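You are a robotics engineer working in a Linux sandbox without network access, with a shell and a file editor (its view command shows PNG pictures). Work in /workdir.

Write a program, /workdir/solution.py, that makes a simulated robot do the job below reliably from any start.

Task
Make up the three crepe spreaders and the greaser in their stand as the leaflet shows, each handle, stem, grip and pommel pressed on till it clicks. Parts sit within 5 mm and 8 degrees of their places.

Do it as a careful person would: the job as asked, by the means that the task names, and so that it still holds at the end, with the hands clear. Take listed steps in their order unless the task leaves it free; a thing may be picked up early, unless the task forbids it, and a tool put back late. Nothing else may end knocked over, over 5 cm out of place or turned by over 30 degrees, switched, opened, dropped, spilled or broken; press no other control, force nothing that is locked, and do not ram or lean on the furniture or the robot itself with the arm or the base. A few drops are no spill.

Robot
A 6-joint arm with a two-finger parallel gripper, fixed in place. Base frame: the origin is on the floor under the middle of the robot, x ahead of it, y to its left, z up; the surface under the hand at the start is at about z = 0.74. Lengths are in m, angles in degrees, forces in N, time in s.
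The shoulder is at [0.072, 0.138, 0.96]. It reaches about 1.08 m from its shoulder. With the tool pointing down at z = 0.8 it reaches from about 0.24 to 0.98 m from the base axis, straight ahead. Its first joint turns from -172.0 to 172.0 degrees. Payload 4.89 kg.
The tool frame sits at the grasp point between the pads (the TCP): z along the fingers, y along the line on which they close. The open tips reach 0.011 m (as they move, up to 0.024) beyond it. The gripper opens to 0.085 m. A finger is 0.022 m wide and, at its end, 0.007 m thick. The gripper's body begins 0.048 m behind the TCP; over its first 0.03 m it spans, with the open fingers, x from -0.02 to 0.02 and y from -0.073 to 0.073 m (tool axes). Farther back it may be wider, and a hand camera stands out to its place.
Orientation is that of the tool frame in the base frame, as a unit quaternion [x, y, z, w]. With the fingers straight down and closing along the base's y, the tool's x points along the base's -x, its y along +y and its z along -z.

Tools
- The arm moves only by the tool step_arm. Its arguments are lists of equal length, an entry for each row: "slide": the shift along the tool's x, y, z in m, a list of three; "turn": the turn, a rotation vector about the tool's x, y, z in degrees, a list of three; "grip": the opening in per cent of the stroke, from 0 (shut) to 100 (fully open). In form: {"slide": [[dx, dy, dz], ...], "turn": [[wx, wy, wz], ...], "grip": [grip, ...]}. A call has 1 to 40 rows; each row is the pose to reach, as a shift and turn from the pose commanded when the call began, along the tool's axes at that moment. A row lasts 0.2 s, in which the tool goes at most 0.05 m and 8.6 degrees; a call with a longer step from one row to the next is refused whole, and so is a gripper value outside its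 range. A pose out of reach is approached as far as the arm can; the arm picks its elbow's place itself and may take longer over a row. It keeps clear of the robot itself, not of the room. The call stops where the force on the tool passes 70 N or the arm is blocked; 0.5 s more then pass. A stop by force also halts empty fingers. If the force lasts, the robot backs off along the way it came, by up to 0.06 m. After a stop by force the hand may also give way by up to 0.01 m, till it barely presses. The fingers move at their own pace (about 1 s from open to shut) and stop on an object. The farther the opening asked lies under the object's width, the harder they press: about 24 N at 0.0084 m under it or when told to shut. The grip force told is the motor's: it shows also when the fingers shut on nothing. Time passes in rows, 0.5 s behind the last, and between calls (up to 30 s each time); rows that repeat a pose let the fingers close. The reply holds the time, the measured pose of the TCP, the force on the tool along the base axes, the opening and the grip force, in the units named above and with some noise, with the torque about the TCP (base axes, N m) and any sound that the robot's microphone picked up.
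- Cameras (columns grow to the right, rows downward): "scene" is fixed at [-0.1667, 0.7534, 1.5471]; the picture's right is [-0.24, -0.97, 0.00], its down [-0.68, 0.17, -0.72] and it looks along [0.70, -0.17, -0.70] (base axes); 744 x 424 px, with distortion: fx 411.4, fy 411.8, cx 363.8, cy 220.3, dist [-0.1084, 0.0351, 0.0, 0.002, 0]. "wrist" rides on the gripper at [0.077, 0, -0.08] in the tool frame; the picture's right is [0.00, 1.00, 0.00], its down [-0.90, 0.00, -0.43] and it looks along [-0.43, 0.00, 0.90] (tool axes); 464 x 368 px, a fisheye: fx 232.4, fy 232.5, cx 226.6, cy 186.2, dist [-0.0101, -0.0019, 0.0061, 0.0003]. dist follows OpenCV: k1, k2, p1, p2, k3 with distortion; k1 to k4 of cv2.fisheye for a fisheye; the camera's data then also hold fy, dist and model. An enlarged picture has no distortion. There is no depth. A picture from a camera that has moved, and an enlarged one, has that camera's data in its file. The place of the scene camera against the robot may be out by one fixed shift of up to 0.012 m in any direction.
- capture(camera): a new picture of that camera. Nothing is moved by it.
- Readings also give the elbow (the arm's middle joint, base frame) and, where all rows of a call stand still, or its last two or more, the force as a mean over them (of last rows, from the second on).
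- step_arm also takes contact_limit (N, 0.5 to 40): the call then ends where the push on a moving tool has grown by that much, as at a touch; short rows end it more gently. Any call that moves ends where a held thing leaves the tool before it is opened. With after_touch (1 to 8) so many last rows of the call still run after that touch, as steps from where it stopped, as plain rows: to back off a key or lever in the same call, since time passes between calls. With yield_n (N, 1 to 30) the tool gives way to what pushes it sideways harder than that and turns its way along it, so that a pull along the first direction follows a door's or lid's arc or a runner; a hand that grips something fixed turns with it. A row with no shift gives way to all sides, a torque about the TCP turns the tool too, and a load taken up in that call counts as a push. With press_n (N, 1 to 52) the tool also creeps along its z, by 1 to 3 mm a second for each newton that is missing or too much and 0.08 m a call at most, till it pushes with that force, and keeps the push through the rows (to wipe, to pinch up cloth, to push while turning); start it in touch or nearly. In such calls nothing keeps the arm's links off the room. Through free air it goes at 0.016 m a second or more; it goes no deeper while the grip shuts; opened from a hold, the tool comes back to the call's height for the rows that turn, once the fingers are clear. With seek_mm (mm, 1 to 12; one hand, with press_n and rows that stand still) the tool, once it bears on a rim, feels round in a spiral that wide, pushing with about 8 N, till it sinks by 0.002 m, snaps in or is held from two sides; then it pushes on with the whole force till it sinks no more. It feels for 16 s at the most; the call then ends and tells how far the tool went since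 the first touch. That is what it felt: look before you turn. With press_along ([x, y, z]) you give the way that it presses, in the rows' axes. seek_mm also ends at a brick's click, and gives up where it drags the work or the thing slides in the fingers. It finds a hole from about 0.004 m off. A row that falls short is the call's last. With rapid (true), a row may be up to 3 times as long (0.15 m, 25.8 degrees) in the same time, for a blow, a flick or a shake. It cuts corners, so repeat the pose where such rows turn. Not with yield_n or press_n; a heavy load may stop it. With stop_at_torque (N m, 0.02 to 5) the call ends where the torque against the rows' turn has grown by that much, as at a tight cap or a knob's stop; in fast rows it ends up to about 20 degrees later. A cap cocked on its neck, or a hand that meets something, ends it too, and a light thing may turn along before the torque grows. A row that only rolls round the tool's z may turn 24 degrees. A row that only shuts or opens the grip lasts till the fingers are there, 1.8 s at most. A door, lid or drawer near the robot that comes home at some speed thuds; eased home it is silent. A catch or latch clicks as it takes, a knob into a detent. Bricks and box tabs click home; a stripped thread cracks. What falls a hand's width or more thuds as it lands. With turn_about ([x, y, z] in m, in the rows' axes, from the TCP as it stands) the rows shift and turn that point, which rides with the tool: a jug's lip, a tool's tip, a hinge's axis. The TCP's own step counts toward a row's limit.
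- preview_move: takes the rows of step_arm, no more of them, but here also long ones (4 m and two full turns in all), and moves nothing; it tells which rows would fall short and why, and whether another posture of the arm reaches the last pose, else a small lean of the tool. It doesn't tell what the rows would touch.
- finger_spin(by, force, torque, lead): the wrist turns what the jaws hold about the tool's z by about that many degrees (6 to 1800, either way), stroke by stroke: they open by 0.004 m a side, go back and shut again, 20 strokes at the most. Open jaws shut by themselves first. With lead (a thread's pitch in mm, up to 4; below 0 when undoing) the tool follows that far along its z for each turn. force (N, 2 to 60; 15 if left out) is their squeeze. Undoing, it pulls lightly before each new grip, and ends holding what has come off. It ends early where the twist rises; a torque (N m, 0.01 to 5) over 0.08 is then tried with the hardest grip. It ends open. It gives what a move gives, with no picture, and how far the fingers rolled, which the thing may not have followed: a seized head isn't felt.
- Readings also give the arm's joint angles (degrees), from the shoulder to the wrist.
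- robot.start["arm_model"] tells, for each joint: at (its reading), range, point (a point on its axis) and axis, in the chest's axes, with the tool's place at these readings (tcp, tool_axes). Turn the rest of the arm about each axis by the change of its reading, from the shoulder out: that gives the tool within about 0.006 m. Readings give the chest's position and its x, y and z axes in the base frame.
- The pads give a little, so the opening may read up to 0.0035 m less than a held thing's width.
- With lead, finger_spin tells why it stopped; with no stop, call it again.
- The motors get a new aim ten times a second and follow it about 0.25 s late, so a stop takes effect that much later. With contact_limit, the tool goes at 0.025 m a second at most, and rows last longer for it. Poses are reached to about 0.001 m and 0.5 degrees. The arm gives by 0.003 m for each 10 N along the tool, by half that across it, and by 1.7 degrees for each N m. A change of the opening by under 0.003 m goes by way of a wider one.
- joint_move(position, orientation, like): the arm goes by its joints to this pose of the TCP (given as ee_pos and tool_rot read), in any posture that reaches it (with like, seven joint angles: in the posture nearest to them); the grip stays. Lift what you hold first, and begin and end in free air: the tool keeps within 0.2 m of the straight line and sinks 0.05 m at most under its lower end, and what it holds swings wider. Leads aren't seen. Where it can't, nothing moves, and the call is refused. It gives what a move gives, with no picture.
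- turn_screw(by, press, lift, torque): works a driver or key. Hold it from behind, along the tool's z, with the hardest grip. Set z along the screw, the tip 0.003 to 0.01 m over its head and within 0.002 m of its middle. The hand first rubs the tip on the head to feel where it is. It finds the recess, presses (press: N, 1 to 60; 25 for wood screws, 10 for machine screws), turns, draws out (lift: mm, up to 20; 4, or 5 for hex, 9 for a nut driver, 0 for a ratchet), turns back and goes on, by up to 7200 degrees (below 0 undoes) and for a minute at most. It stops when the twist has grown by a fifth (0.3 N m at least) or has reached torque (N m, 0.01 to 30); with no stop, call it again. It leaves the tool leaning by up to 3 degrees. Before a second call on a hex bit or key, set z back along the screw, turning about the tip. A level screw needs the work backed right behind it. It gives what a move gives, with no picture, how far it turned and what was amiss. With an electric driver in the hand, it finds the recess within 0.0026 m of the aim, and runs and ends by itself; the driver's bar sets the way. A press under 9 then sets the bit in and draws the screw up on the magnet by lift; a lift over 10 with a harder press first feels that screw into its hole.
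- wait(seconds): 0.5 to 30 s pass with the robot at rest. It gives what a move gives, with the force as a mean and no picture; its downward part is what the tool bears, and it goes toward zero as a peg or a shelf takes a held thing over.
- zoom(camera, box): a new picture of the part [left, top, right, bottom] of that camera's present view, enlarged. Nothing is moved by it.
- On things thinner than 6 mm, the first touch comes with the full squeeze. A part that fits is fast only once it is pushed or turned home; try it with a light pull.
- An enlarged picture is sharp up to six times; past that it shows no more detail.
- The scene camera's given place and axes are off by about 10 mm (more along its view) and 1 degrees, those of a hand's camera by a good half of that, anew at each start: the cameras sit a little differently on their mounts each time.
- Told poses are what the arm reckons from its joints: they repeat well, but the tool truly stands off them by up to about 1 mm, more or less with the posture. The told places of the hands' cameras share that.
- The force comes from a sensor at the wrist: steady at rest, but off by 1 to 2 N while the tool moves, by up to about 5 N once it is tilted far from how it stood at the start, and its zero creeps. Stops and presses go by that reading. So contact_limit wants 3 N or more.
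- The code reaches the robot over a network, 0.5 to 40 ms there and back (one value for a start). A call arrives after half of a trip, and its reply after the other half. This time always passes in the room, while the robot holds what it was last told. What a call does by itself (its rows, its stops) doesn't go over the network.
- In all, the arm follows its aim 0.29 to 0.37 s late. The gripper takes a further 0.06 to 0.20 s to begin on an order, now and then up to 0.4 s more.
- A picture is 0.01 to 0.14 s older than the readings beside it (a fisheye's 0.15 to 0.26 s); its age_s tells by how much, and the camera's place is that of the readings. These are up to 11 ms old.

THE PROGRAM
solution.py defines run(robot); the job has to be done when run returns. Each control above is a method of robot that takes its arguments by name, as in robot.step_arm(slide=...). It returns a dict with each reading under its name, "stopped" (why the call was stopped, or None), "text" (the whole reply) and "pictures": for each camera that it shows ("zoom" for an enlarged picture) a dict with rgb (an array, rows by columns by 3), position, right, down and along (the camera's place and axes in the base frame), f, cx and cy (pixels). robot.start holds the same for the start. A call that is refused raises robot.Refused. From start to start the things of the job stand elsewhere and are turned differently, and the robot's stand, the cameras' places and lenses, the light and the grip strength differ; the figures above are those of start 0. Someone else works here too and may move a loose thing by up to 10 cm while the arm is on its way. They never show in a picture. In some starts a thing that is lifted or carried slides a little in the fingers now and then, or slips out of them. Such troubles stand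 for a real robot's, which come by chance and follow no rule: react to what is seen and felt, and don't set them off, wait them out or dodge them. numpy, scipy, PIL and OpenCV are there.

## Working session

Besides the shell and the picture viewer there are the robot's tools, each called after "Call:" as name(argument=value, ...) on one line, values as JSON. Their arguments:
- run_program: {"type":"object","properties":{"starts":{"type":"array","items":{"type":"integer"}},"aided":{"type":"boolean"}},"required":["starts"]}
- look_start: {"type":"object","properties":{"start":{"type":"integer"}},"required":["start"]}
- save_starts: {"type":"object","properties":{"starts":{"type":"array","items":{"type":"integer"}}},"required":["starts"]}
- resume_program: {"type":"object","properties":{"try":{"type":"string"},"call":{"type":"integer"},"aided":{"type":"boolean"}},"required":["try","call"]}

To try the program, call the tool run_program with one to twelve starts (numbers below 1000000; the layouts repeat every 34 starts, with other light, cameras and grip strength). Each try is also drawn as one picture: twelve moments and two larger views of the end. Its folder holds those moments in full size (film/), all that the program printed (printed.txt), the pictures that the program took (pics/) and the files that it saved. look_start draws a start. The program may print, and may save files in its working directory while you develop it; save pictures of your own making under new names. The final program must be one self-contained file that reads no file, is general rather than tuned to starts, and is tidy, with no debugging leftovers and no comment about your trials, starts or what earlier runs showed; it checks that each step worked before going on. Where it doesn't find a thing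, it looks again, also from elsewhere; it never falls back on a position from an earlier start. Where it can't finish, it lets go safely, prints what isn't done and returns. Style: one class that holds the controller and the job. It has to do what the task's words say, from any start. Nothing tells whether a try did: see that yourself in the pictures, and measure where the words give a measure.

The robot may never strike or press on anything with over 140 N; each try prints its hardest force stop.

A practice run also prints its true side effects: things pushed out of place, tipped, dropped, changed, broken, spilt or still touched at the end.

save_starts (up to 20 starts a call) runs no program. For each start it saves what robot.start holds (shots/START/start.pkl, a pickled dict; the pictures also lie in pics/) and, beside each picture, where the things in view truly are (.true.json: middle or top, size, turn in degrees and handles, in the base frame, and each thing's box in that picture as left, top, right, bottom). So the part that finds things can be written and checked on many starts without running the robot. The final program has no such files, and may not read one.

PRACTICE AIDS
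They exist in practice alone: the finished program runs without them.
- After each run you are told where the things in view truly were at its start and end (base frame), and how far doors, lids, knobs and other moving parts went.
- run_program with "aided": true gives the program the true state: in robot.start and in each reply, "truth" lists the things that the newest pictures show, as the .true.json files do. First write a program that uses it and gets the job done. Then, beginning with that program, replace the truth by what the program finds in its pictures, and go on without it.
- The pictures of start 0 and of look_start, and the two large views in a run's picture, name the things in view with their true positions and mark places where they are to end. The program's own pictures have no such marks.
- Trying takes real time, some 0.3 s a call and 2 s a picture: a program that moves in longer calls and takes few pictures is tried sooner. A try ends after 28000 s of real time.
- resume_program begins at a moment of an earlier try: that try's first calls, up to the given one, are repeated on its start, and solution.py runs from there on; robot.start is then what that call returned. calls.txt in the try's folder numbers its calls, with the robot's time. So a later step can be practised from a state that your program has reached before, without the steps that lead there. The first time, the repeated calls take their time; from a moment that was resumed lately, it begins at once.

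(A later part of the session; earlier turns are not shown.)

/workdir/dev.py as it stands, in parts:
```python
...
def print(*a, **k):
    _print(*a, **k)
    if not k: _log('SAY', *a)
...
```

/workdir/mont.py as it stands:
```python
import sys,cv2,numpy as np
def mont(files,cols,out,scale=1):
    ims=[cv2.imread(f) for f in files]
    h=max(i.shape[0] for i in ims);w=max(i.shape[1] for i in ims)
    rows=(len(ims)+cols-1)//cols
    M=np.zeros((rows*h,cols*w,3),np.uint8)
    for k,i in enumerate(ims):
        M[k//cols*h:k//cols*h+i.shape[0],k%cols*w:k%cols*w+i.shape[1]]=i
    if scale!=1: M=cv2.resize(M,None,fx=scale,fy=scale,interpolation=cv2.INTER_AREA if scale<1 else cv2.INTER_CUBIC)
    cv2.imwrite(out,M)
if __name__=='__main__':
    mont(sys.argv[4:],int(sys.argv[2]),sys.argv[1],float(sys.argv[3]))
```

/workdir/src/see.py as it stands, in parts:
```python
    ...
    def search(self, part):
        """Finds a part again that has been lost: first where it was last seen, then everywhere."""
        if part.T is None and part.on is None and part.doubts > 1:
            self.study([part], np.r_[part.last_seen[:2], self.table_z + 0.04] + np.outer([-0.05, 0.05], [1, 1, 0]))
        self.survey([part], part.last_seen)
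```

View /workdir/tmp/m.jpg

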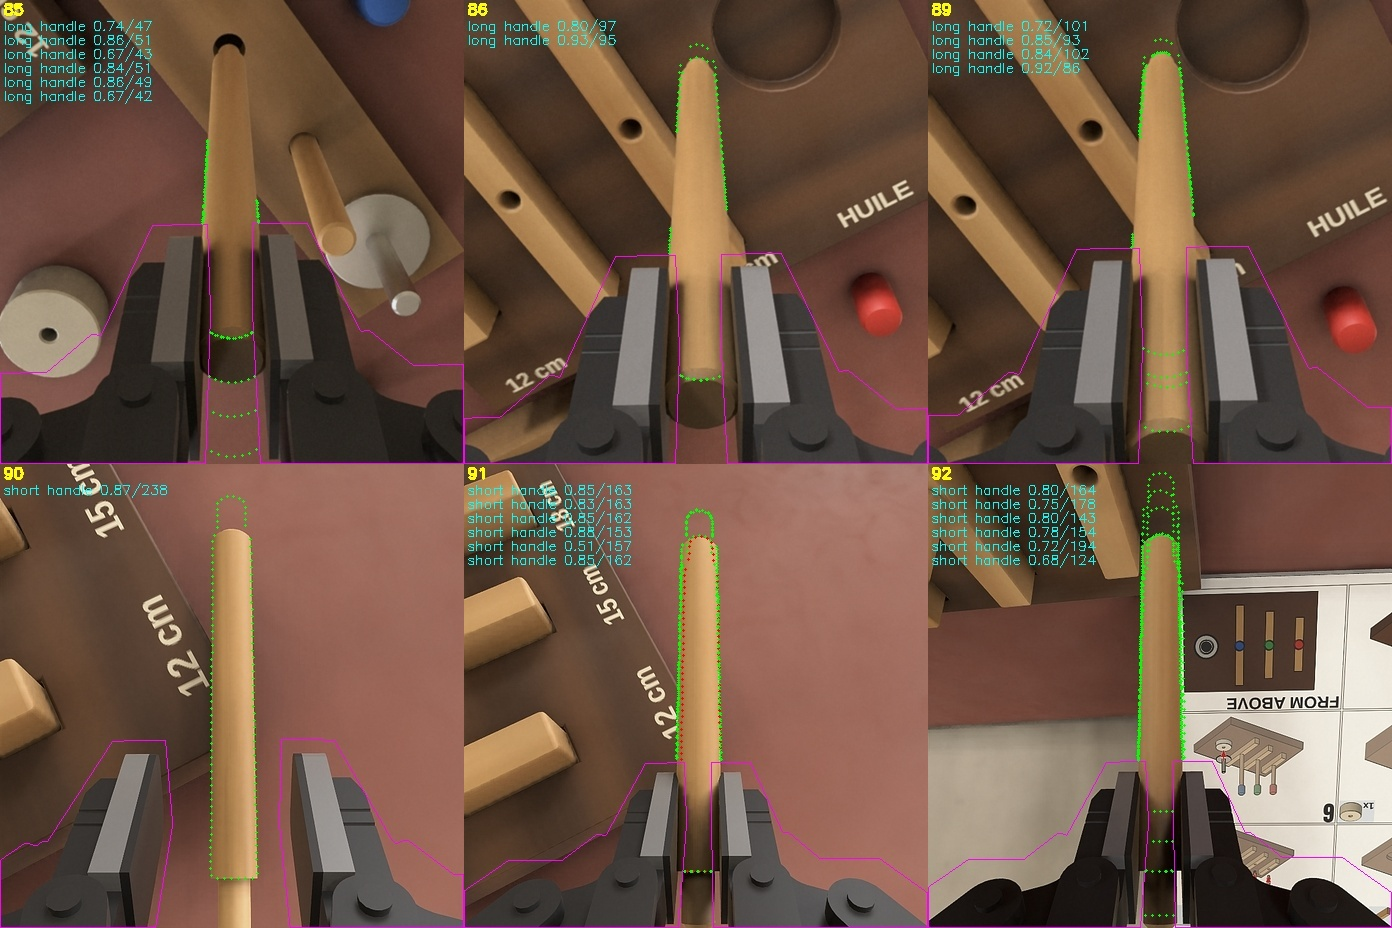

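```bash
cd /workdir && cat > tmp/presses.py <<'EOF'
import re,glob,sys,collections
out=collections.defaultdict(list)
for f in sorted(glob.glob('runs/01[3-9]*/log.txt')+glob.glob('runs/02*/log.txt')):
    ev=[]
    for l in open(f):
        m=re.match(r'\[(\d+)s c\d+\]\s+\[\s*([-\d.]+)\s+([-\d.]+)\s+([-\d.]+)\s*\] y.*? F \[(.*?)\] w (\S+) (.*)',l)
        if m:
            ev.append((float(m[4]),float(m[5].split(',')[2]),'snap' in m[7],'stopped' in m[7], 'DEV' in m[7])); continue
        if 'measure_base' in l: ev=[]
        m=re.search(r'\] press (.*?) (True|False) off \[(.*?)\]',l)
        if m and not any(e[4] for e in ev):
            kind=m[1].split()[-1]; off=float(m[3].split()[2])
            out[kind].append((f[5:16],m[2],off,[f"{e[0]-ev[-1][0]:+.1f}{'T' if e[3] else ''}{'!' if e[2] else ''}({e[1]:.0f})" for e in ev]))
for k,v in out.items():
    if k not in sys.argv: continue
    print('==',k,len(v))
    seen=collections.Counter()
    for r in v:
        seen[r[0]]+=1
        if seen[r[0]]<=(2 if r[1]=='True' else 4): print(r[0],r[1][0],r[2],' '.join(r[3]))
EOF
python tmp/presses.py handle | awk 'NR%1==0' | cut -c1-90 | column -c 200 | head -50; python tmp/presses.py grip stem pommel | cut -c1-64 | column -c 200
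```

```text
bash: column: command not found
bash: column: command not found
```

```bash
cd /workdir && python tmp/presses.py handle | cut -c1-62 | awk 'NR%2==0 || / F /' | paste - - ; python tmp/presses.py grip stem pommel | cut -c1-62 | awk 'NR%3==0 || / F / || /==/' | paste - - -
```

```text
013_start10 T -2.78 +12.3T(-1) +7.6T(-1) +0.0!(14)	013_start11 T 0.88 +9.4T(0) +5.1T(0) +0.0T!(2)
013_start12 T -1.98 +11.9T(-0) +7.6T(-1) +0.0!(18)	013_start13 T 0.52 +9.3T(-0) +5.2T(0) +0.0!(21)
013_start14 T -0.09 +9.3T(-1) +4.8T(0) +0.0!(20)	013_start15 T 0.3 +9.9T(-1) +5.1T(-0) +0.0!(20)
013_start15 F 14.49 +0.0T(0) +0.0T(1)	013_start16 T -0.41 +11.0T(0) +6.1T(0) +0.0!(22)
013_start17 T -3.72 +13.4T(0) +9.3T(1) +0.0!(14)	013_start18 T 1.4 +8.9T(-0) +5.1T(0) +0.0T!(2)
013_start2/ T -3.39 +14.9T(0) +10.0T(0) +0.0!(14)	013_start2/ F 15.45 +0.0T(1) +0.0T(1)
013_start3/ T -1.36 +11.3T(-1) +7.3T(0) +0.0!(18)	014_start19 T -0.67 +14.6T(-0) +6.9T(1) +0.0!(21)
014_start36 T 1.44 +9.3T(0) +4.4T(-0) +0.0T!(1)	014_start37 T 0.58 +8.9T(-1) +4.8T(-0) +0.0T!(2)
014_start38 T 0.14 +9.1T(-1) +4.9T(1) +0.0!(20)	014_start40 T 0.9 +13.2T(0) +4.5T(1) +0.0!(21)
014_start41 T 1.18 +8.9T(-1) +4.7T(-1) +0.0T!(1)	015_start43 T -2.39 +11.9T(-0) +7.7T(-0) +0.0!(16)
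015_start43 F 13.26 +2.0T(3) +0.0T(-1)	015_start43 F -4.84 +0.0T(1)
015_start44 T -2.39 +12.4T(0) +7.3T(-1) +0.0!(16)	015_start45 T -3.04 +12.8T(-1) +9.1T(-0) +0.0!(15)
015_start46 T 0.36 +10.0T(-0) +5.1T(-1) +0.0T!(0)	015_start47 T 1.08 +9.4T(-0) +4.2T(-0) +0.0T!(1)
015_start47 F -6.17 	015_start48 F 15.19 +0.1T(1) +0.0T(1)
015_start49 T 1.02 +9.9T(-0) +4.9T(0) +0.0!(21)	015_start50 F 14.22 +0.3T(0) +0.0T(1)
015_start50 F 14.25 +0.2T(0) +0.0T(0)	015_start50 F 14.29 +0.0T(-0) +0.0T(0)
015_start50 F 13.89 +0.3T(0) +0.0T(0)	016_start43 T -2.47 +12.3T(-1) +7.8T(-0) +0.0!(16)
016_start44 T -2.98 +12.9T(-0) +8.7T(1) +0.0!(15)	016_start44 F -2.22 +0.1T(0) +0.0T(1)
016_start44 F 2.88 	016_start46 T -0.07 +9.9T(-1) +5.8T(-0) +0.0!(20)
016_start47 T 1.18 +8.8T(-2) +4.7T(-0) +0.0T!(1)	016_start48 T 1.38 +13.8T(-0) +4.7T(0) +0.0T!(-0)
016_start50 F -2.48 -0.1T(0) +0.0T(1)	016_start50 F 3.04 
016_start50 F 2.54 	
== grip 102	013_start10 T -1.12 +0.0T!(-0)	013_start12 T -0.72 +0.0T!(-0)
013_start13 T -0.95 +0.0T!(-0)	013_start15 T -0.87 +0.0T!(1)	013_start16 T -0.64 +0.0T!(1)
013_start18 T -0.86 +0.0T!(1)	013_start2/ T -0.48 +0.0T!(-0)	014_start19 T -1.16 +0.0T!(0)
014_start36 T -0.54 +0.0T!(-0)	014_start38 T -0.67 +0.0T!(1)	014_start40 T -1.13 +0.0T!(-1)
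015_start43 T -0.64 +0.0T!(1)	015_start43 F -5.98 	015_start43 F -5.38 
015_start45 T 0.15 +0.0T!(0)	015_start48 T -0.22 +0.0T!(-0)	016_start43 T -0.76 +0.0T!(0)
016_start46 T -1.06 +23.6T(-0) +0.0T!(0)	== stem 19	013_start12 T -0.76 +0.0T!(-1)
013_start15 T -0.36 +0.0T!(1)	013_start18 T 0.67 +12.8T(0) +0.0T!(1)	014_start19 T -0.38 +12.9T(1) +0.0T!(2)
015_start45 T -1.16 +0.0T!(1)	015_start48 F 13.64 +1.0T(0) +0.0T(0)	015_start49 T 0.24 +13.0T(1) +0.0T!(0)
== pommel 16	013_start10 T -2.06 +0.0T!(0)	013_start13 T -2.0 +13.9T(0) +0.0!(7)
013_start16 T -1.11 +0.0T!(0)	013_start3/ T -2.04 +0.0T!(-1)	014_start41 T -0.18 +0.0T!(1)
016_start46 T -0.64 +0.0T!(-1)		
```

```bash
cd /workdir && cat tmp/st.py; ls runs/016_start43/v/*.pk; python mont.py tmp/m.jpg 3 1 runs/016_start43/v/09[2-7].jpg; cat src/detect.py
```

```text
exec(open('/workdir/tmp/off.py').read())
import os,re
_ex=Job.examine
verbose='-v' in sys.argv
pats=[a for a in sys.argv[1:] if a!='-v']
tiles=[]
for f in sorted(glob.glob('/workdir/runs/*/v/study*.pk')):
    if pats and not any(re.search(p,f) for p in pats): continue
    s=pickle.load(open(f,'rb'))
    if len(s['views'])<2: continue
    run,start=map(int,re.search(r'(\d+)_start(\d+)',f).groups())
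    views=[]
    for n in s['views']:
        j,v=load(run,n,start); views.append(v)
    parts=[j.by[n] for n in s['parts']]; pts=s['points']; c=pts.mean(0)
    tr=[j.truth.get(p.name) for p in parts]
    near=min([np.linalg.norm((t['centre']-c)[:2]) for t in tr if t] or [9])
    log=[]
    def ex(self,view,thing,T,*a,**k):
        r=_ex(self,view,thing,T,*a,**k); log.append((T,thing.on,r)); return r
    Job.examine=ex
    t0=time.time(); j.recognise(parts,views,c,np.ptp(pts[:,:2],axis=0).max()/2)
    for p,t in zip(parts,tr):
        print(run,start,s['views'][0],len(views),p.name,f'near {near:.2f}','none' if p.T is None else f'err {t and (carry(p.T,p.middle)-t["centre"])*1e3} up {p.T[2,:3]} lean {lean_of(p.T):.0f} on {p.on and p.on.name}','true tilt',t and t['tilt'],f'{time.time()-t0:.1f}s')
    if verbose:
        for k in range(0,len(log),len(views)):
            L=log[k:k+len(views)]; T=L[0][0]; w=[r.count+1e-6 for _,_,r in L]
            print('     ',carry(T,parts[0].middle)*1e3,T[2,:3],L[0][1] and L[0][1].name,np.average([(r.share,r.fill,r.hole) for _,_,r in L],0,w),[f'{r.share:.2f}/{r.count}/{r.fill:.2f}' for _,_,r in L])
    row=[]
    for v in views[:6]:
        im=np.ascontiguousarray(v.rgb.astype(np.uint8)[...,::-1])
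        if verbose:
            m=(j.strange(v,parts[0].colour)>0.5).astype(np.uint8); cv2.drawContours(im,cv2.findContours(m,cv2.RETR_LIST,cv2.CHAIN_APPROX_NONE)[0],-1,(255,255,0),1)
        for p in parts:
            if p.T is not None:
                for u in project(v,outline(v,p,p.T)[0])[::2]: cv2.circle(im,tuple(int(round(x)) for x in u),0,(0,255,0),3)
        cv2.putText(im,f'{run}/{start}/{s["views"][0]}',(3,24),0,0.8,(0,255,255),2)
        row.append(cv2.resize(im,(300,300),interpolation=cv2.INTER_AREA))
    if near<0.12 or any(p.T is not None for p in parts): tiles.append(np.hstack(row+[row[0]*0]*(6-len(row))))
for k in range(0,len(tiles),5): cv2.imwrite(f'/workdir/tmp/st{k//5}.jpg',np.vstack(tiles[k:k+5]))
runs/016_start43/v/study067.pk
runs/016_start43/v/study092.pk
runs/016_start43/v/study099.pk
runs/016_start43/v/study105.pk
runs/016_start43/v/study111.pk
runs/016_start43/v/study112.pk
runs/016_start43/v/study114.pk
runs/016_start43/v/study120.pk
runs/016_start43/v/study125.pk
runs/016_start43/v/study129.pk
runs/016_start43/v/study133.pk
runs/016_start43/v/study137.pk
runs/016_start43/v/study143.pk
runs/016_start43/v/study152.pk
# ---------------------------------------------------------------- finding things from scratch

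def table_tint(rgb):
    """The tints of the table top, which fills more of the picture than anything else so red."""
    tint = tints(cv2.GaussianBlur(rgb, (0, 0), 1.2)).reshape(-1, 3)
    red = tint[(tint[:, 0] > 0.22) & (tint[:, 0] - tint[:, 1] > 0.17) & (tint[:, 2] > 3.4)]
    return np.median(red, 0) if len(red) > 0.03 * len(tint) else None


def colour_map(view, colour):
    if view.tint is None:
        view.tint = tints(cv2.GaussianBlur(view.rgb, (0, 0), 0.8)) - view.table
    return likeness(view.tint, colour)


def plan_of(view, image, centre, radius, cell, heights, unknown=0.0):
    """The ground plan round centre of what an image marks at all the given heights."""
    axis = np.arange(-int(radius / cell), int(radius / cell) + 1) * cell
    x, y = np.meshgrid(centre[0] + axis, centre[1] + axis)
    marked = np.where(view.hand > 0, np.float32(0), image - np.float32(unknown))
    spots = [project(view, np.stack([x, y, np.full_like(x, z)], -1)) for z in heights]
    return np.min([sample(marked, uv) + np.float32(unknown) for uv in spots], 0)


def scan(plans, centre, cell, size, angles, score):
    """Slides and turns a pattern over ground plans; gives the best score, place and angle.

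    score gets a function mean(plan, x0, x1, y0, y1) of boxes that lie within size of the pattern's middle.
    """
    half, pad = len(plans[0]) // 2, int(size / cell) + 2
    n = 2 * half + 1
    best = (-np.inf, None, None)
    for angle in angles:
        R = turn(UP, angle)[:2, :2]
        M = np.c_[R, half - R @ [half + pad, half + pad]]
        sums = [cv2.integral(cv2.warpAffine(plan, M, (n + 2 * pad,) * 2, flags=cv2.INTER_LINEAR | cv2.WARP_INVERSE_MAP),
                             sdepth=cv2.CV_32F) for plan in plans]

        def mean(k, *box):
            x0, x1, y0, y1 = (int(np.floor(v / cell + 1)) + pad for v in box)
            part = [sums[k][y:y + n, x:x + n] for y in (y0, y1) for x in (x0, x1)]
            return (part[0] - part[1] - part[2] + part[3]) / ((x1 - x0) * (y1 - y0))

        values = score(mean)
        row, column = np.unravel_index(values.argmax(), values.shape)
        if values[row, column] > best[0]:
            best = (float(values[row, column]), centre[:2] + R @ [column - half, row - half] * cell, angle)
    return best


def ring(mean, k, x, y, width):
    """The means over the four strips that border a box with the half sizes x and y."""
    return (mean(k, x, x + width, -y, y), mean(k, -x - width, -x, -y, y),
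            mean(k, -x, x, y, y + width), mean(k, -x, x, -y - width, -y))


def spot_stand(view, centre, radius, table_z):
    """Roughly where the stand is: a brown slab with table top round it."""
    plans = [plan_of(view, colour_map(view, colour), centre, radius, 0.01, [table_z + 0.016])
             for colour in ('stand', 'table')]
    value, place, angle = scan(plans, centre, 0.01, 0.22, range(0, 180, 10), lambda mean: (
        mean(0, -0.14, 0.14, -0.1, 0.1) + sum(ring(mean, 1, 0.17, 0.13, 0.03)) / 4))
    return frame([*place, table_z], turn(UP, angle)) if value > 1.1 else None


def match_stand(view, centre, radius, table_z, angles):
    """The stand's pose by the pattern of its dark slots."""
    top = [table_z + STAND_TOP]
    slab = plan_of(view, colour_map(view, 'stand'), centre, radius + 0.19, 0.003, top, 0.5)
    shade = view.tint[..., 2]
    dark = np.clip(cv2.morphologyEx(shade, cv2.MORPH_BLACKHAT, np.ones((int(view.f / 9) | 1,) * 2)) * 2, 0, 1)
    plans = [slab, plan_of(view, dark, centre, radius + 0.19, 0.003, top)]

    def score(mean):
        total = mean(0, -0.145, 0.145, -0.105, 0.105) - sum(ring(mean, 0, 0.155, 0.115, 0.015)) / 8
        for x, length in SLOTS:
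            span = SEAT_Y - length / 2, SEAT_Y + length / 2
            total = total + (mean(1, x - 0.009, x + 0.009, *span) - mean(1, x + 0.012, x + 0.03, *span) / 2
                             - mean(1, x - 0.03, x - 0.012, *span) / 2) / 3
        return total

    value, place, angle = scan(plans, centre, 0.003, 0.18, angles, score)
    return frame([*place, table_z], turn(UP, angle)) if value > 0.9 else None


def match_leaflet(view, centre, radius, table_z, facing):
    """The leaflet's pose by its lower edge, which faces the robot."""
    plans = [plan_of(view, colour_map(view, colour), centre, radius, 0.005, [table_z]) for colour in ('pale', 'table')]
    value, place, angle = scan(plans, centre, 0.005, 0.27, facing - 90 + np.arange(-60, 61, 3), lambda mean: (
        np.minimum(mean(0, -0.2, 0, 0.003, 0.018), mean(0, 0, 0.2, 0.003, 0.018)) - mean(0, -0.2, 0.2, -0.02, -0.004)
        + (mean(1, 0.22, 0.26, -0.005, 0.012) + mean(1, -0.26, -0.22, -0.005, 0.012)) / 2))
    return frame([*place, table_z], turn(UP, angle)) @ frame([0, 0.0965, 0]) if value > 0.8 else None


def blobs(mask, least=12):
    count, labels, stats, middles = cv2.connectedComponentsWithStats(mask.astype(np.uint8))
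    return [NS(middle=middles[k], area=stats[k, 4], mask=labels == k) for k in range(1, count) if stats[k, 4] >= least]


def match_box(view, image, thing, centre, radius, floor):
    """The pose near centre at which an upright box best fills a marked patch of the picture, or None."""
    x, y, height = thing.cloud.max(0)
    plans = [plan_of(view, image, centre, radius + x, 0.002, floor + np.array([0.003, height - 0.003]), 0.5)]

    def score(mean):
        around = ring(mean, 0, x + 0.004, y + 0.003, 0.008)
        return (np.minimum(mean(0, -x, 0, -y, y), mean(0, 0, x, -y, y))
                - np.maximum(around[0], around[1]) - (around[2] + around[3]) / 2)

    value, place, angle = scan(plans, centre, 0.002, x + 0.02, np.arange(0, 180, 3), score)
    return frame([*place, floor], turn(UP, angle)) if value > 0.3 else None


def agreement(view, thing, T, covers=(), floor=-np.inf):
    """How fully a thing's colour fills its outline, less how far it spills over; and how much of it shows."""
    clouds = clouds_of(thing, T, floor)
    shape = paint(view, clouds)
    free = (view.hand | paint(view, covers, 1)) == 0
    whole = max(cv2.contourArea(cv2.convexHull(project(view, cloud).astype(np.float32))) for cloud in clouds)
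    shown = min(1.0, (shape * free).sum() / (whole + 1))
    if shown < 0.05:
        return 0.0, 0.0
    like = colour_map(view, thing.colour)
    wide = int(np.clip(np.sqrt(shape.sum()) / 6, 4, 20))
    border = (paint(view, clouds, wide) > paint(view, clouds, wide // 2)) & free
    return float(like[(shape > 0) & free].mean() - (like[border].mean() if border.any() else 0)), float(shown)


def hollow(view, thing, T, covers):
    """Whether a thing's hole shows where T puts it: from -1 (no) to 1 (yes), and 0 if it cannot be seen from here."""
    if thing.hole is None:
        return 0.0
    height, radius = thing.hole
    sight = carry(np.linalg.inv(T), view.T[:3, 3]) - UP * height
    rings = np.multiply.outer([0.25, 0.6, 1.5], turn(UP, np.arange(0, 360, 20))[:, :, 0]) * radius
    spots = project(view, carry(T, rings + UP * height))
    free = sample(1 - (view.hand | paint(view, covers)), spots).mean()
    if sight[2] * (1 if height else -1) < 0.3 * np.linalg.norm(sight) or free < 0.8:
        return 0.0
    shade = sample(view.tint, spots)[..., 2]
    return float(np.clip((np.median(shade[2]) - np.percentile(shade[:2], 30) - 0.25) / 0.15, -1, 1))


def skin_of(thing, count, rng):
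    """Points spread evenly over a thing's surface, as seen from its middle, and the normals there."""
    corners = np.concatenate([body.cloud[ConvexHull(body.cloud).simplices] for body in thing.bodies])
    normals = np.cross(corners[:, 1] - corners[:, 0], corners[:, 2] - corners[:, 0])
    areas = np.linalg.norm(normals, axis=1)
    k = np.searchsorted(np.cumsum(areas), (np.arange(count) + 0.5) / count * areas.sum())
    points = (corners[k] * rng.dirichlet([1, 1, 1], count)[..., None]).sum(1)
    return points - thing.middle, normals[k] / areas[k, None]


def match_solid(sights, thing, centre, radius, floor):
    """Poses of any attitude at which a thing best fills the marked patches of several pictures, best first.

    Each sight is a picture, the patches in it, and a mask of what may hide things.
    """
    rng = np.random.default_rng(0)
    gains = []
    for view, patches, hidden in sights:
        outside = cv2.distanceTransform((patches < 0.5).astype(np.uint8), cv2.DIST_L2, 3)
        far = np.log1p(outside * np.linalg.norm(centre - view.T[:3, 3]) / view.f / 0.003)
        gains.append(np.maximum(2 * patches - 1 - 0.4 * far, hidden - 1.0).astype(np.float32) + 0.5)
    points, normals = skin_of(thing, 250, rng)
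    count = 240
    R = Rot.from_quat(rng.normal(size=(count, 4))).as_matrix()
    p = centre + rng.uniform(-1, 1, (count, 3)) * [radius, radius, 0.03] + UP * 0.03
    for spread in np.geomspace(1, 0.03, 36):
        noise = rng.normal(size=(8, len(p), 6)) * spread * rng.uniform(0, 1, (8, len(p), 1))
        noise[0] = 0
        turned = Rot.from_rotvec(noise[..., 3:].reshape(-1, 3)).as_matrix().reshape(8, -1, 3, 3) @ R
        shifted = p + noise[..., :3] * 0.04
        clouds = points @ turned.swapaxes(2, 3) + shifted[..., None, :]
        value = np.minimum(clouds[..., 2].min(-1) - floor + 0.001, 0) * 100
        for (view, _, _), gain in zip(sights, gains):
            way = centre - view.T[:3, 3]
            facing = abs(way / np.linalg.norm(way) @ turned @ normals.T)
            value += ((sample(gain, project(view, clouds)) - 0.5) * facing).mean(-1)
        keep = np.argsort(-value.max(0))[:max(40, int(count * spread ** 0.6))]
        R, p = (values[value.argmax(0)[keep], keep] for values in (turned, shifted))
    poses = []
    for attitude, place in zip(R, p):
        if all(abs(attitude[:, 2] @ T[:3, 2]) < 0.9 for T in poses):
            poses.append(frame(place - attitude @ thing.middle, attitude))
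    return poses[:3]
```

View /workdir/tmp/m.jpg

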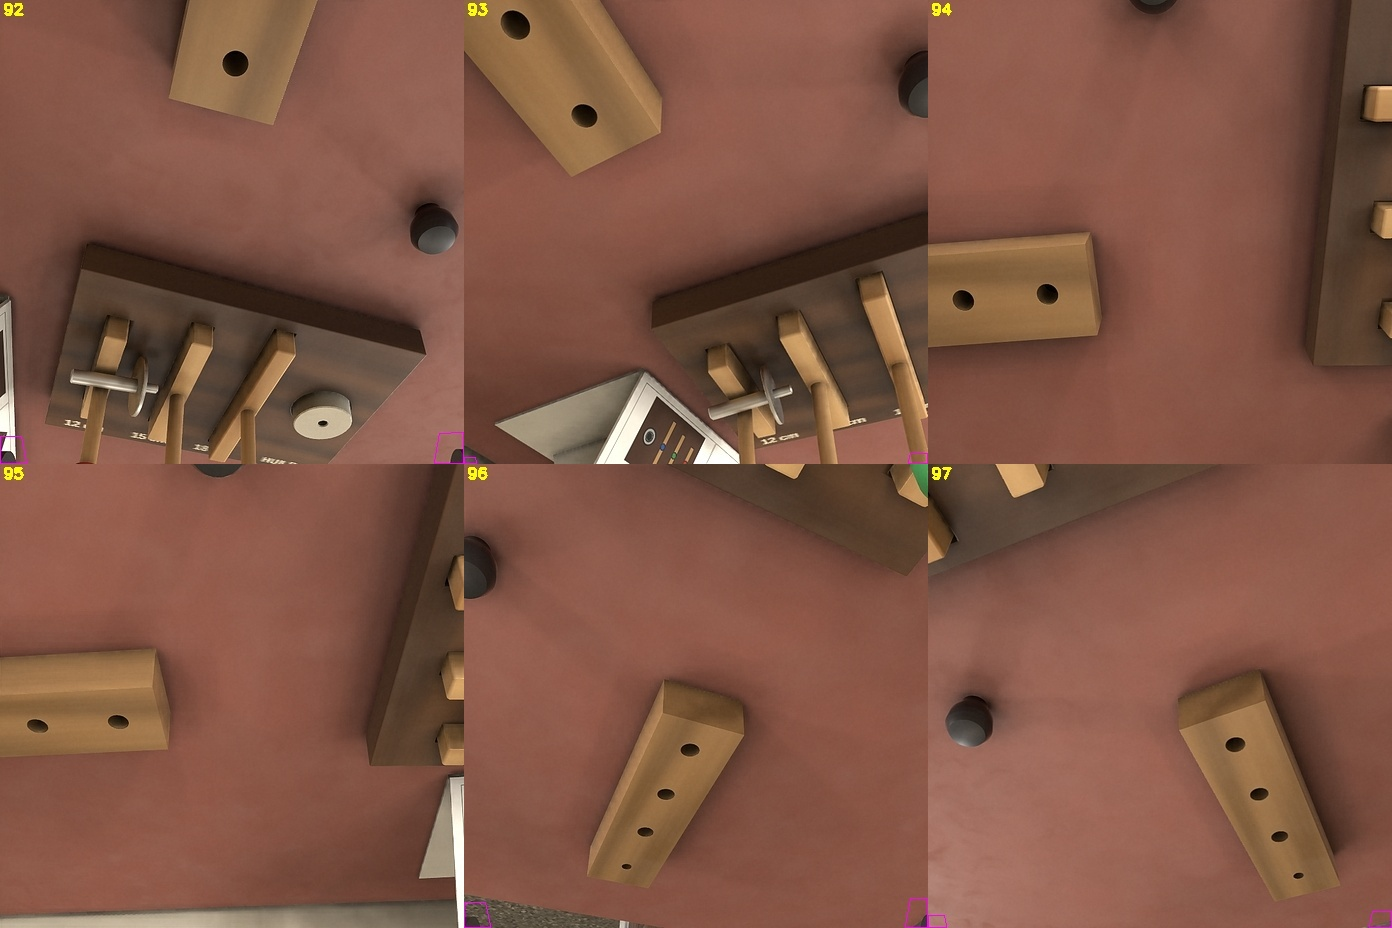

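```bash
cd /workdir && cat tmp/off.py; python tmp/st.py 016_start43 2>&1 | cut -c1-170; python tmp/st.py -v 016_start44/v/study083 | cut -c1-190
```

```text
import pickle,json,time,sys,glob
exec(open('/workdir/clean.py').read())
np.set_printoptions(precision=2,suppress=True,linewidth=200)
def P(T): return f'{np.round(T[:3,3]*1e3,1)} y{yaw_of(T):.1f} l{lean_of(T):.1f}'
def load(run,n,s="*"):
    d=pickle.load(open(glob.glob(f'/workdir/runs/{run:03d}_start{s}/v/{n:03d}.pkl')[0],'rb'))
    j=Job(NS(start=pickle.load(open('/workdir/shots/0/start.pkl','rb'))))
    j.T,j.width,j.mount,j.table,j.table_z,j.hold=d['T'],d['width'],d['mount'],d['table'],d['table_z'],d['hold']
    j.by={t.name:t for t in j.things}; j.held=j.by.get(d['held']); j.unexplored=[]; j.opening=j.width; j.span=d.get('span') or (j.held and j.held.width); j.truth=d.get('truth')
    for k,(T,on,home) in d['things'].items(): t=j.by[k]; t.T,t.on,t.home=T,j.by.get(on),home
    j.lens=np.linalg.inv(d['T'])@place_of(d['picture'])
    return j,j.view_of(d['picture'])
def draw(v,thing,T,covers=(),floor=-np.inf,reach=0.002,scale=2):
    im=cv2.resize(v.rgb.astype(np.uint8)[...,::-1],None,fx=scale,fy=scale,interpolation=cv2.INTER_CUBIC)
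    e=edges(v,thing,T,reach,v.hand|paint(v,covers,3),floor)
    for u in project(v,e.points): cv2.circle(im,tuple(int(x) for x in (u+0.5)*scale),1,(0,255,0),-1)
    for u in e.at[e.good]: cv2.circle(im,tuple(int(x) for x in (u+0.5)*scale),1,(0,0,255),-1)
    return im
16 43 67 5 green grip near 0.00 err [-0.12 -0.55 -1.41] up [0. 0. 1.] lean 0 on None true tilt 0 4.9s
16 43 92 6 greaser stem near 0.20 none true tilt 84 7.0s
16 43 99 6 greaser stem near 0.03 none true tilt 84 12.0s
16 43 105 6 greaser stem near 0.04 none true tilt 84 8.4s
16 43 114 6 greaser stem near 0.03 none true tilt 84 11.0s
16 43 120 5 greaser stem near 0.25 none true tilt 84 6.4s
16 43 125 4 greaser stem near 0.24 none true tilt 84 3.5s
16 43 133 4 greaser stem near 0.23 none true tilt 84 3.3s
16 43 137 6 greaser stem near 0.17 none true tilt 84 10.3s
16 43 143 6 greaser stem near 0.13 err [-0.93 -1.46 -1.22] up [0.99 0.   0.1 ] lean 84 on None true tilt 84 10.5s
16 43 152 6 greaser stem near 0.00 none true tilt 83 9.3s
16 44 83 6 short handle near 0.10 err [  3.43 -11.05  -0.1 ] up [ 1. -0.  0.] lean 90 on None true tilt 90 2.9s
      [339.89 527.12 777.9 ] [ 1.  0. -0.] None [0.8 0.8 0. ] ['0.76/105/0.71', '0.79/115/0.79', '0.81/141/0.79', '0.81/131/0.89', '0.81/132/0.86', '0.78/95/0.72']
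      [494.99 551.27 769.24] [ 1. -0. -0.] None [0. 0. 0.] ['0.00/0/0.00', '0.00/0/0.00', '0.00/0/0.00', '0.00/0/0.00', '0.00/0/0.00', '0.00/0/0.00']
      [490.04 541.84 818.78] [ 0.15  0.   -0.99] None [ 0.   -0.06  0.  ] ['0.00/1/0.00', '0.00/5/-0.16', '0.00/0/0.00', '0.00/0/0.00', '0.00/3/-0.04', '0.00/9/-0.01']
      [341.43 521.95 777.9 ] [ 1. -0.  0.] None [0.83 0.78 0.  ] ['0.82/106/0.68', '0.82/116/0.75', '0.85/142/0.76', '0.83/134/0.86', '0.86/130/0.87', '0.81/95/0.71']
      [494.99 551.27 769.24] [1. 0. 0.] None [0. 0. 0.] ['0.00/0/0.00', '0.00/0/0.00', '0.00/0/0.00', '0.00/0/0.00', '0.00/0/0.00', '0.00/0/0.00']
      [490.04 541.84 818.78] [ 0.15 -0.    0.99] None [ 0.   -0.08  0.  ] ['0.00/3/0.00', '0.00/6/0.00', '0.00/0/0.00', '0.00/0/0.00', '0.00/5/-0.10', '0.00/12/-0.13']
      [439.77 587.41 841.4 ] [0. 0. 1.] short bar [ 0.   -0.01 -1.  ] ['0.00/78/-0.01', '0.00/82/-0.00', '0.00/0/0.00', '0.00/64/0.00', '0.00/41/-0.03', '0.00/20/-0.03']
      [439.77 587.41 846.4 ] [0. 0. 1.] short bar [ 0.   -0.01 -1.  ] ['0.00/82/-0.01', '0.00/87/-0.00', '0.00/0/0.00', '0.00/69/0.00', '0.00/46/-0.03', '0.00/20/-0.01']
```

```bash
cd /workdir && python tmp/st.py -v "016_start43/v/study(099|114)" | cut -c1-190 | awk '!/\[ *-?0\.0?[0-9]? +-?0\.[0-9]* +-?[01]\. *\] \[/' | head -50
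```

```text
16 43 99 6 greaser stem near 0.03 none true tilt 84 11.9s
      [465.78 606.32 796.84] [1. 0. 0.] None [0.18 0.29 0.  ] ['0.21/78/0.37', '0.20/127/0.19', '0.13/111/0.32', '0.00/62/0.33', '0.15/84/0.18', '0.36/74/0.45']
      [496.18 610.37 790.05] [ 0.61  0.   -0.79] None [0.17 0.09 0.  ] ['0.11/103/0.08', '0.35/109/0.03', '0.19/52/0.26', '0.13/84/0.24', '0.00/30/-0.22', '0.08/73/0.04']
      [478.04 630.02 783.61] [ 0.77  0.   -0.64] None [0.21 0.25 0.  ] ['0.18/55/0.04', '0.09/80/-0.00', '0.00/47/0.40', '0.33/24/0.29', '0.00/11/0.47', '0.64/45/0.75']
      [471.75 610.83 799.97] [ 0.99 -0.   -0.1 ] None [0.32 0.41 0.  ] ['0.31/98/0.34', '0.23/154/0.21', '0.50/102/0.58', '0.38/50/0.53', '0.34/73/0.60', '0.27/130/0.41']
      [468.91 608.47 803.17] [ 0.63 -0.    0.77] None [0.12 0.24 0.  ] ['0.00/65/0.16', '0.12/107/0.21', '0.45/94/0.49', '0.05/95/0.14', '0.09/109/0.33', '0.00/102/0.09']
      [466.64 609.46 802.82] [ 0.59 -0.    0.81] None [0.15 0.22 0.  ] ['0.15/80/0.00', '0.25/160/0.09', '0.00/111/0.24', '0.13/68/0.33', '0.21/66/0.58', '0.15/65/0.32']
      [467.22 609.18 802.85] [0.6 0.  0.8] None [0.12 0.16 0.  ] ['0.19/85/-0.05', '0.16/157/-0.04', '0.00/105/0.26', '0.17/71/0.32', '0.11/56/0.54', '0.11/53/0.32']
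      [468.1  607.88 798.71] [0.51 0.   0.86] None [0.11 0.18 0.  ] ['0.00/60/0.29', '0.00/90/-0.17', '0.00/61/0.32', '0.55/31/0.53', '0.20/80/0.40', '0.13/79/0.02']
      [468.42 609.71 800.53] [ 0.94  0.   -0.34] None [0.16 0.3  0.  ] ['0.20/101/0.39', '0.13/160/0.16', '0.09/99/0.33', '0.00/61/0.26', '0.21/66/0.57', '0.30/110/0.29']
      [468.62 608.32 799.38] [ 0.93  0.   -0.36] None [0.18 0.39 0.  ] ['0.22/138/0.47', '0.35/128/0.42', '0.05/92/0.26', '0.00/47/0.33', '0.04/79/0.39', '0.22/129/0.38']
      [465.67 609.37 802.97] [ 0.9  -0.   -0.43] None [0.16 0.07 0.  ] ['0.33/69/0.16', '0.10/108/-0.09', '0.05/92/0.07', '0.22/83/0.19', '0.15/108/0.01', '0.18/96/0.14']
      [467.85 608.85 799.62] [ 0.98 -0.   -0.18] None [0.22 0.33 0.  ] ['0.12/74/0.29', '0.10/134/0.29', '0.36/121/0.52', '0.19/75/0.26', '0.18/97/0.17', '0.40/73/0.42']
      [469.38 609.24 798.17] [ 0.98  0.   -0.2 ] None [0.24 0.34 0.  ] ['0.16/76/0.35', '0.28/136/0.27', '0.27/122/0.52', '0.07/81/0.23', '0.20/97/0.19', '0.41/75/0.48']
      [469.98 611.25 801.68] [ 0.93 -0.   -0.36] None [0.17 0.29 0.  ] ['0.14/74/0.37', '0.16/135/0.09', '0.06/126/0.35', '0.16/83/0.15', '0.30/98/0.49', '0.22/76/0.36']
      [467.93 605.02 802.12] [ 0.94 -0.   -0.35] None [0.14 0.2  0.  ] ['0.13/85/0.19', '0.22/132/0.27', '0.05/132/0.20', '0.13/83/0.28', '0.11/91/0.16', '0.21/82/0.06']
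      [468.65 609.13 803.37] [ 0.95 -0.   -0.33] None [0.11 0.09 0.  ] ['0.10/93/-0.05', '0.08/123/-0.08', '0.11/122/0.12', '0.12/85/0.39', '0.19/96/0.18', '0.07/82/0.06']
16 43 114 6 greaser stem near 0.03 none true tilt 84 12.0s
      [463.4  605.01 801.07] [1. 0. 0.] None [0.18 0.32 0.  ] ['0.07/67/0.36', '0.22/115/0.27', '0.14/87/0.38', '0.16/62/0.27', '0.14/76/0.16', '0.32/65/0.51']
      [560.56 713.15 754.63] [ 0.98 -0.   -0.22] None [0.34 0.58 0.  ] ['0.30/50/0.51', '0.30/23/0.65', '0.45/11/0.61', '0.47/15/0.70', '0.00/0/0.00', '0.00/0/0.00']
      [471.26 610.65 800.71] [ 0.99 -0.   -0.13] None [0.32 0.38 0.  ] ['0.29/90/0.33', '0.26/138/0.21', '0.60/81/0.59', '0.33/49/0.54', '0.00/35/0.35', '0.32/104/0.44']
      [561.58 714.54 753.79] [0.95 0.   0.3 ] None [0.14 0.46 0.  ] ['0.24/41/0.50', '0.00/17/0.39', '0.00/7/0.59', '0.00/9/0.33', '0.00/0/0.00', '0.00/0/0.00']
      [467.87 610.5  799.38] [ 0.54 -0.    0.84] None [0.12 0.21 0.  ] ['0.16/49/0.36', '0.15/72/0.31', '0.00/82/0.22', '0.22/65/0.14', '0.06/106/0.14', '0.19/68/0.13']
      [469.1  610.97 798.36] [0.66 0.   0.75] None [0.14 0.26 0.  ] ['0.12/58/0.31', '0.15/73/0.21', '0.14/79/0.38', '0.22/79/0.14', '0.11/90/0.28', '0.07/61/0.21']
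      [466.65 611.84 799.28] [0.54 0.   0.84] None [0.12 0.2  0.  ] ['0.05/61/0.15', '0.16/89/0.17', '0.19/59/0.23', '0.12/57/0.14', '0.17/63/0.31', '0.00/64/0.22']
      [468.09 611.17 803.3 ] [ 0.65 -0.    0.76] None [0.11 0.2  0.  ] ['0.04/71/0.11', '0.17/122/0.06', '0.00/85/0.14', '0.03/77/0.20', '0.38/66/0.56', '0.00/58/0.29']
      [465.74 609.54 803.21] [ 0.64 -0.    0.77] None [0.11 0.17 0.  ] ['0.09/76/0.04', '0.16/138/0.06', '0.00/89/0.10', '0.00/71/0.21', '0.39/59/0.55', '0.00/57/0.29']
      [466.89 610.35 802.94] [ 0.61 -0.    0.8 ] None [0.14 0.22 0.  ] ['0.12/72/0.05', '0.19/141/0.11', '0.00/98/0.13', '0.12/68/0.35', '0.28/61/0.55', '0.14/64/0.32']
      [464.5  610.01 803.46] [ 0.67 -0.    0.74] None [0.14 0.19 0.  ] ['0.16/79/-0.00', '0.12/144/-0.01', '0.14/101/0.21', '0.21/68/0.36', '0.11/62/0.51', '0.14/63/0.33']
      [467.53 609.32 803.14] [ 0.63 -0.    0.78] None [0.11 0.13 0.  ] ['0.14/93/-0.07', '0.09/127/-0.20', '0.00/78/0.27', '0.08/77/0.35', '0.15/65/0.54', '0.23/57/0.26']
      [466.02 608.48 799.05] [0.52 0.   0.86] None [0.13 0.24 0.  ] ['0.00/54/0.29', '0.08/89/-0.06', '0.00/63/0.32', '0.29/38/0.55', '0.34/68/0.47', '0.13/54/0.12']
      [468.02 608.53 802.94] [0.61 0.   0.79] None [0.12 0.23 0.  ] ['0.00/61/0.36', '0.14/103/-0.04', '0.00/75/0.25', '0.00/41/0.54', '0.28/86/0.42', '0.18/71/0.09']
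      [467.76 609.68 798.27] [0.63 0.   0.77] None [0.11 0.19 0.  ] ['0.09/53/0.35', '0.09/70/-0.07', '0.00/74/0.26', '0.00/18/0.56', '0.23/74/0.31', '0.15/74/0.05']
      [464.9  606.64 804.39] [0.51 0.   0.86] None [0.12 0.21 0.  ] ['0.28/58/0.36', '0.09/82/0.20', '0.13/67/0.29', '0.00/64/0.26', '0.10/105/0.20', '0.18/91/0.05']
      [465.64 609.52 798.24] [ 0.92 -0.   -0.39] None [0.12 0.24 0.  ] ['0.12/99/0.16', '0.14/145/0.16', '0.15/96/0.18', '0.00/70/0.38', '0.07/56/0.45', '0.19/67/0.26']
      [468.92 610.12 800.61] [ 0.96  0.   -0.29] None [0.18 0.29 0.  ] ['0.17/89/0.31', '0.12/142/0.08', '0.16/100/0.32', '0.00/59/0.30', '0.29/62/0.56', '0.38/90/0.37']
      [469.87 609.56 801.33] [ 0.95  0.   -0.3 ] None [0.28 0.38 0.  ] ['0.30/94/0.41', '0.22/130/0.20', '0.52/86/0.54', '0.23/40/0.54', '0.14/63/0.44', '0.24/93/0.34']
      [468.68 608.95 798.57] [ 0.95  0.   -0.31] None [0.21 0.38 0.  ] ['0.22/112/0.45', '0.36/118/0.39', '0.21/67/0.21', '0.00/44/0.47', '0.04/74/0.32', '0.26/96/0.41']
      [469.01 609.87 800.99] [ 0.95  0.   -0.31] None [0.15 0.28 0.  ] ['0.19/109/0.34', '0.18/95/0.29', '0.08/88/0.16', '0.00/52/0.30', '0.18/88/0.33', '0.21/86/0.24']
      [463.79 610.37 799.97] [ 0.94 -0.   -0.34] None [0.11 0.16 0.  ] ['0.00/79/-0.01', '0.16/96/0.27', '0.13/122/0.07', '0.15/89/0.36', '0.07/108/0.24', '0.12/122/0.04']
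      [463.57 608.94 801.38] [ 0.93  0.   -0.37] None [0.12 0.2  0.  ] ['0.12/74/0.13', '0.07/92/0.12', '0.14/121/0.13', '0.14/106/0.37', '0.16/106/0.33', '0.10/115/0.11']
      [466.27 608.94 802.63] [ 0.93 -0.   -0.38] None [0.14 0.09 0.  ] ['0.21/68/0.20', '0.16/94/-0.02', '0.11/89/0.15', '0.14/81/0.15', '0.13/92/0.02', '0.12/90/0.09']
      [469.02 609.75 798.36] [ 0.94 -0.   -0.34] None [0.21 0.28 0.  ] ['0.13/61/0.36', '0.21/119/0.06', '0.37/90/0.60', '0.16/68/0.15', '0.15/82/0.22', '0.21/66/0.36']
      [467.06 607.55 798.08] [ 0.97  0.   -0.26] None [0.19 0.3  0.  ] ['0.08/62/0.37', '0.22/120/0.08', '0.24/91/0.63', '0.00/67/0.15', '0.18/82/0.22', '0.39/61/0.43']
      [468.15 609.85 801.66] [ 0.93  0.   -0.37] None [0.19 0.27 0.  ] ['0.15/66/0.35', '0.14/120/0.12', '0.11/99/0.28', '0.16/79/0.19', '0.33/86/0.46', '0.25/63/0.34']
      [467.05 607.13 800.27] [ 0.96  0.   -0.29] None [0.15 0.19 0.  ] ['0.14/76/0.29', '0.22/115/0.36', '0.12/135/0.05', '0.11/79/0.23', '0.10/82/0.13', '0.20/65/0.09']
      [467.94 609.76 801.58] [ 0.98 -0.   -0.22] None [0.14 0.13 0.  ] ['0.13/85/0.13', '0.20/104/0.07', '0.11/124/0.00', '0.11/75/0.39', '0.15/86/0.16', '0.16/75/0.15']
      [467.86 608.55 801.75] [ 0.98 -0.   -0.22] None [0.13 0.17 0.  ] ['0.08/102/-0.02', '0.16/101/-0.06', '0.15/112/0.12', '0.07/74/0.50', '0.18/74/0.42', '0.16/79/0.22']
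```

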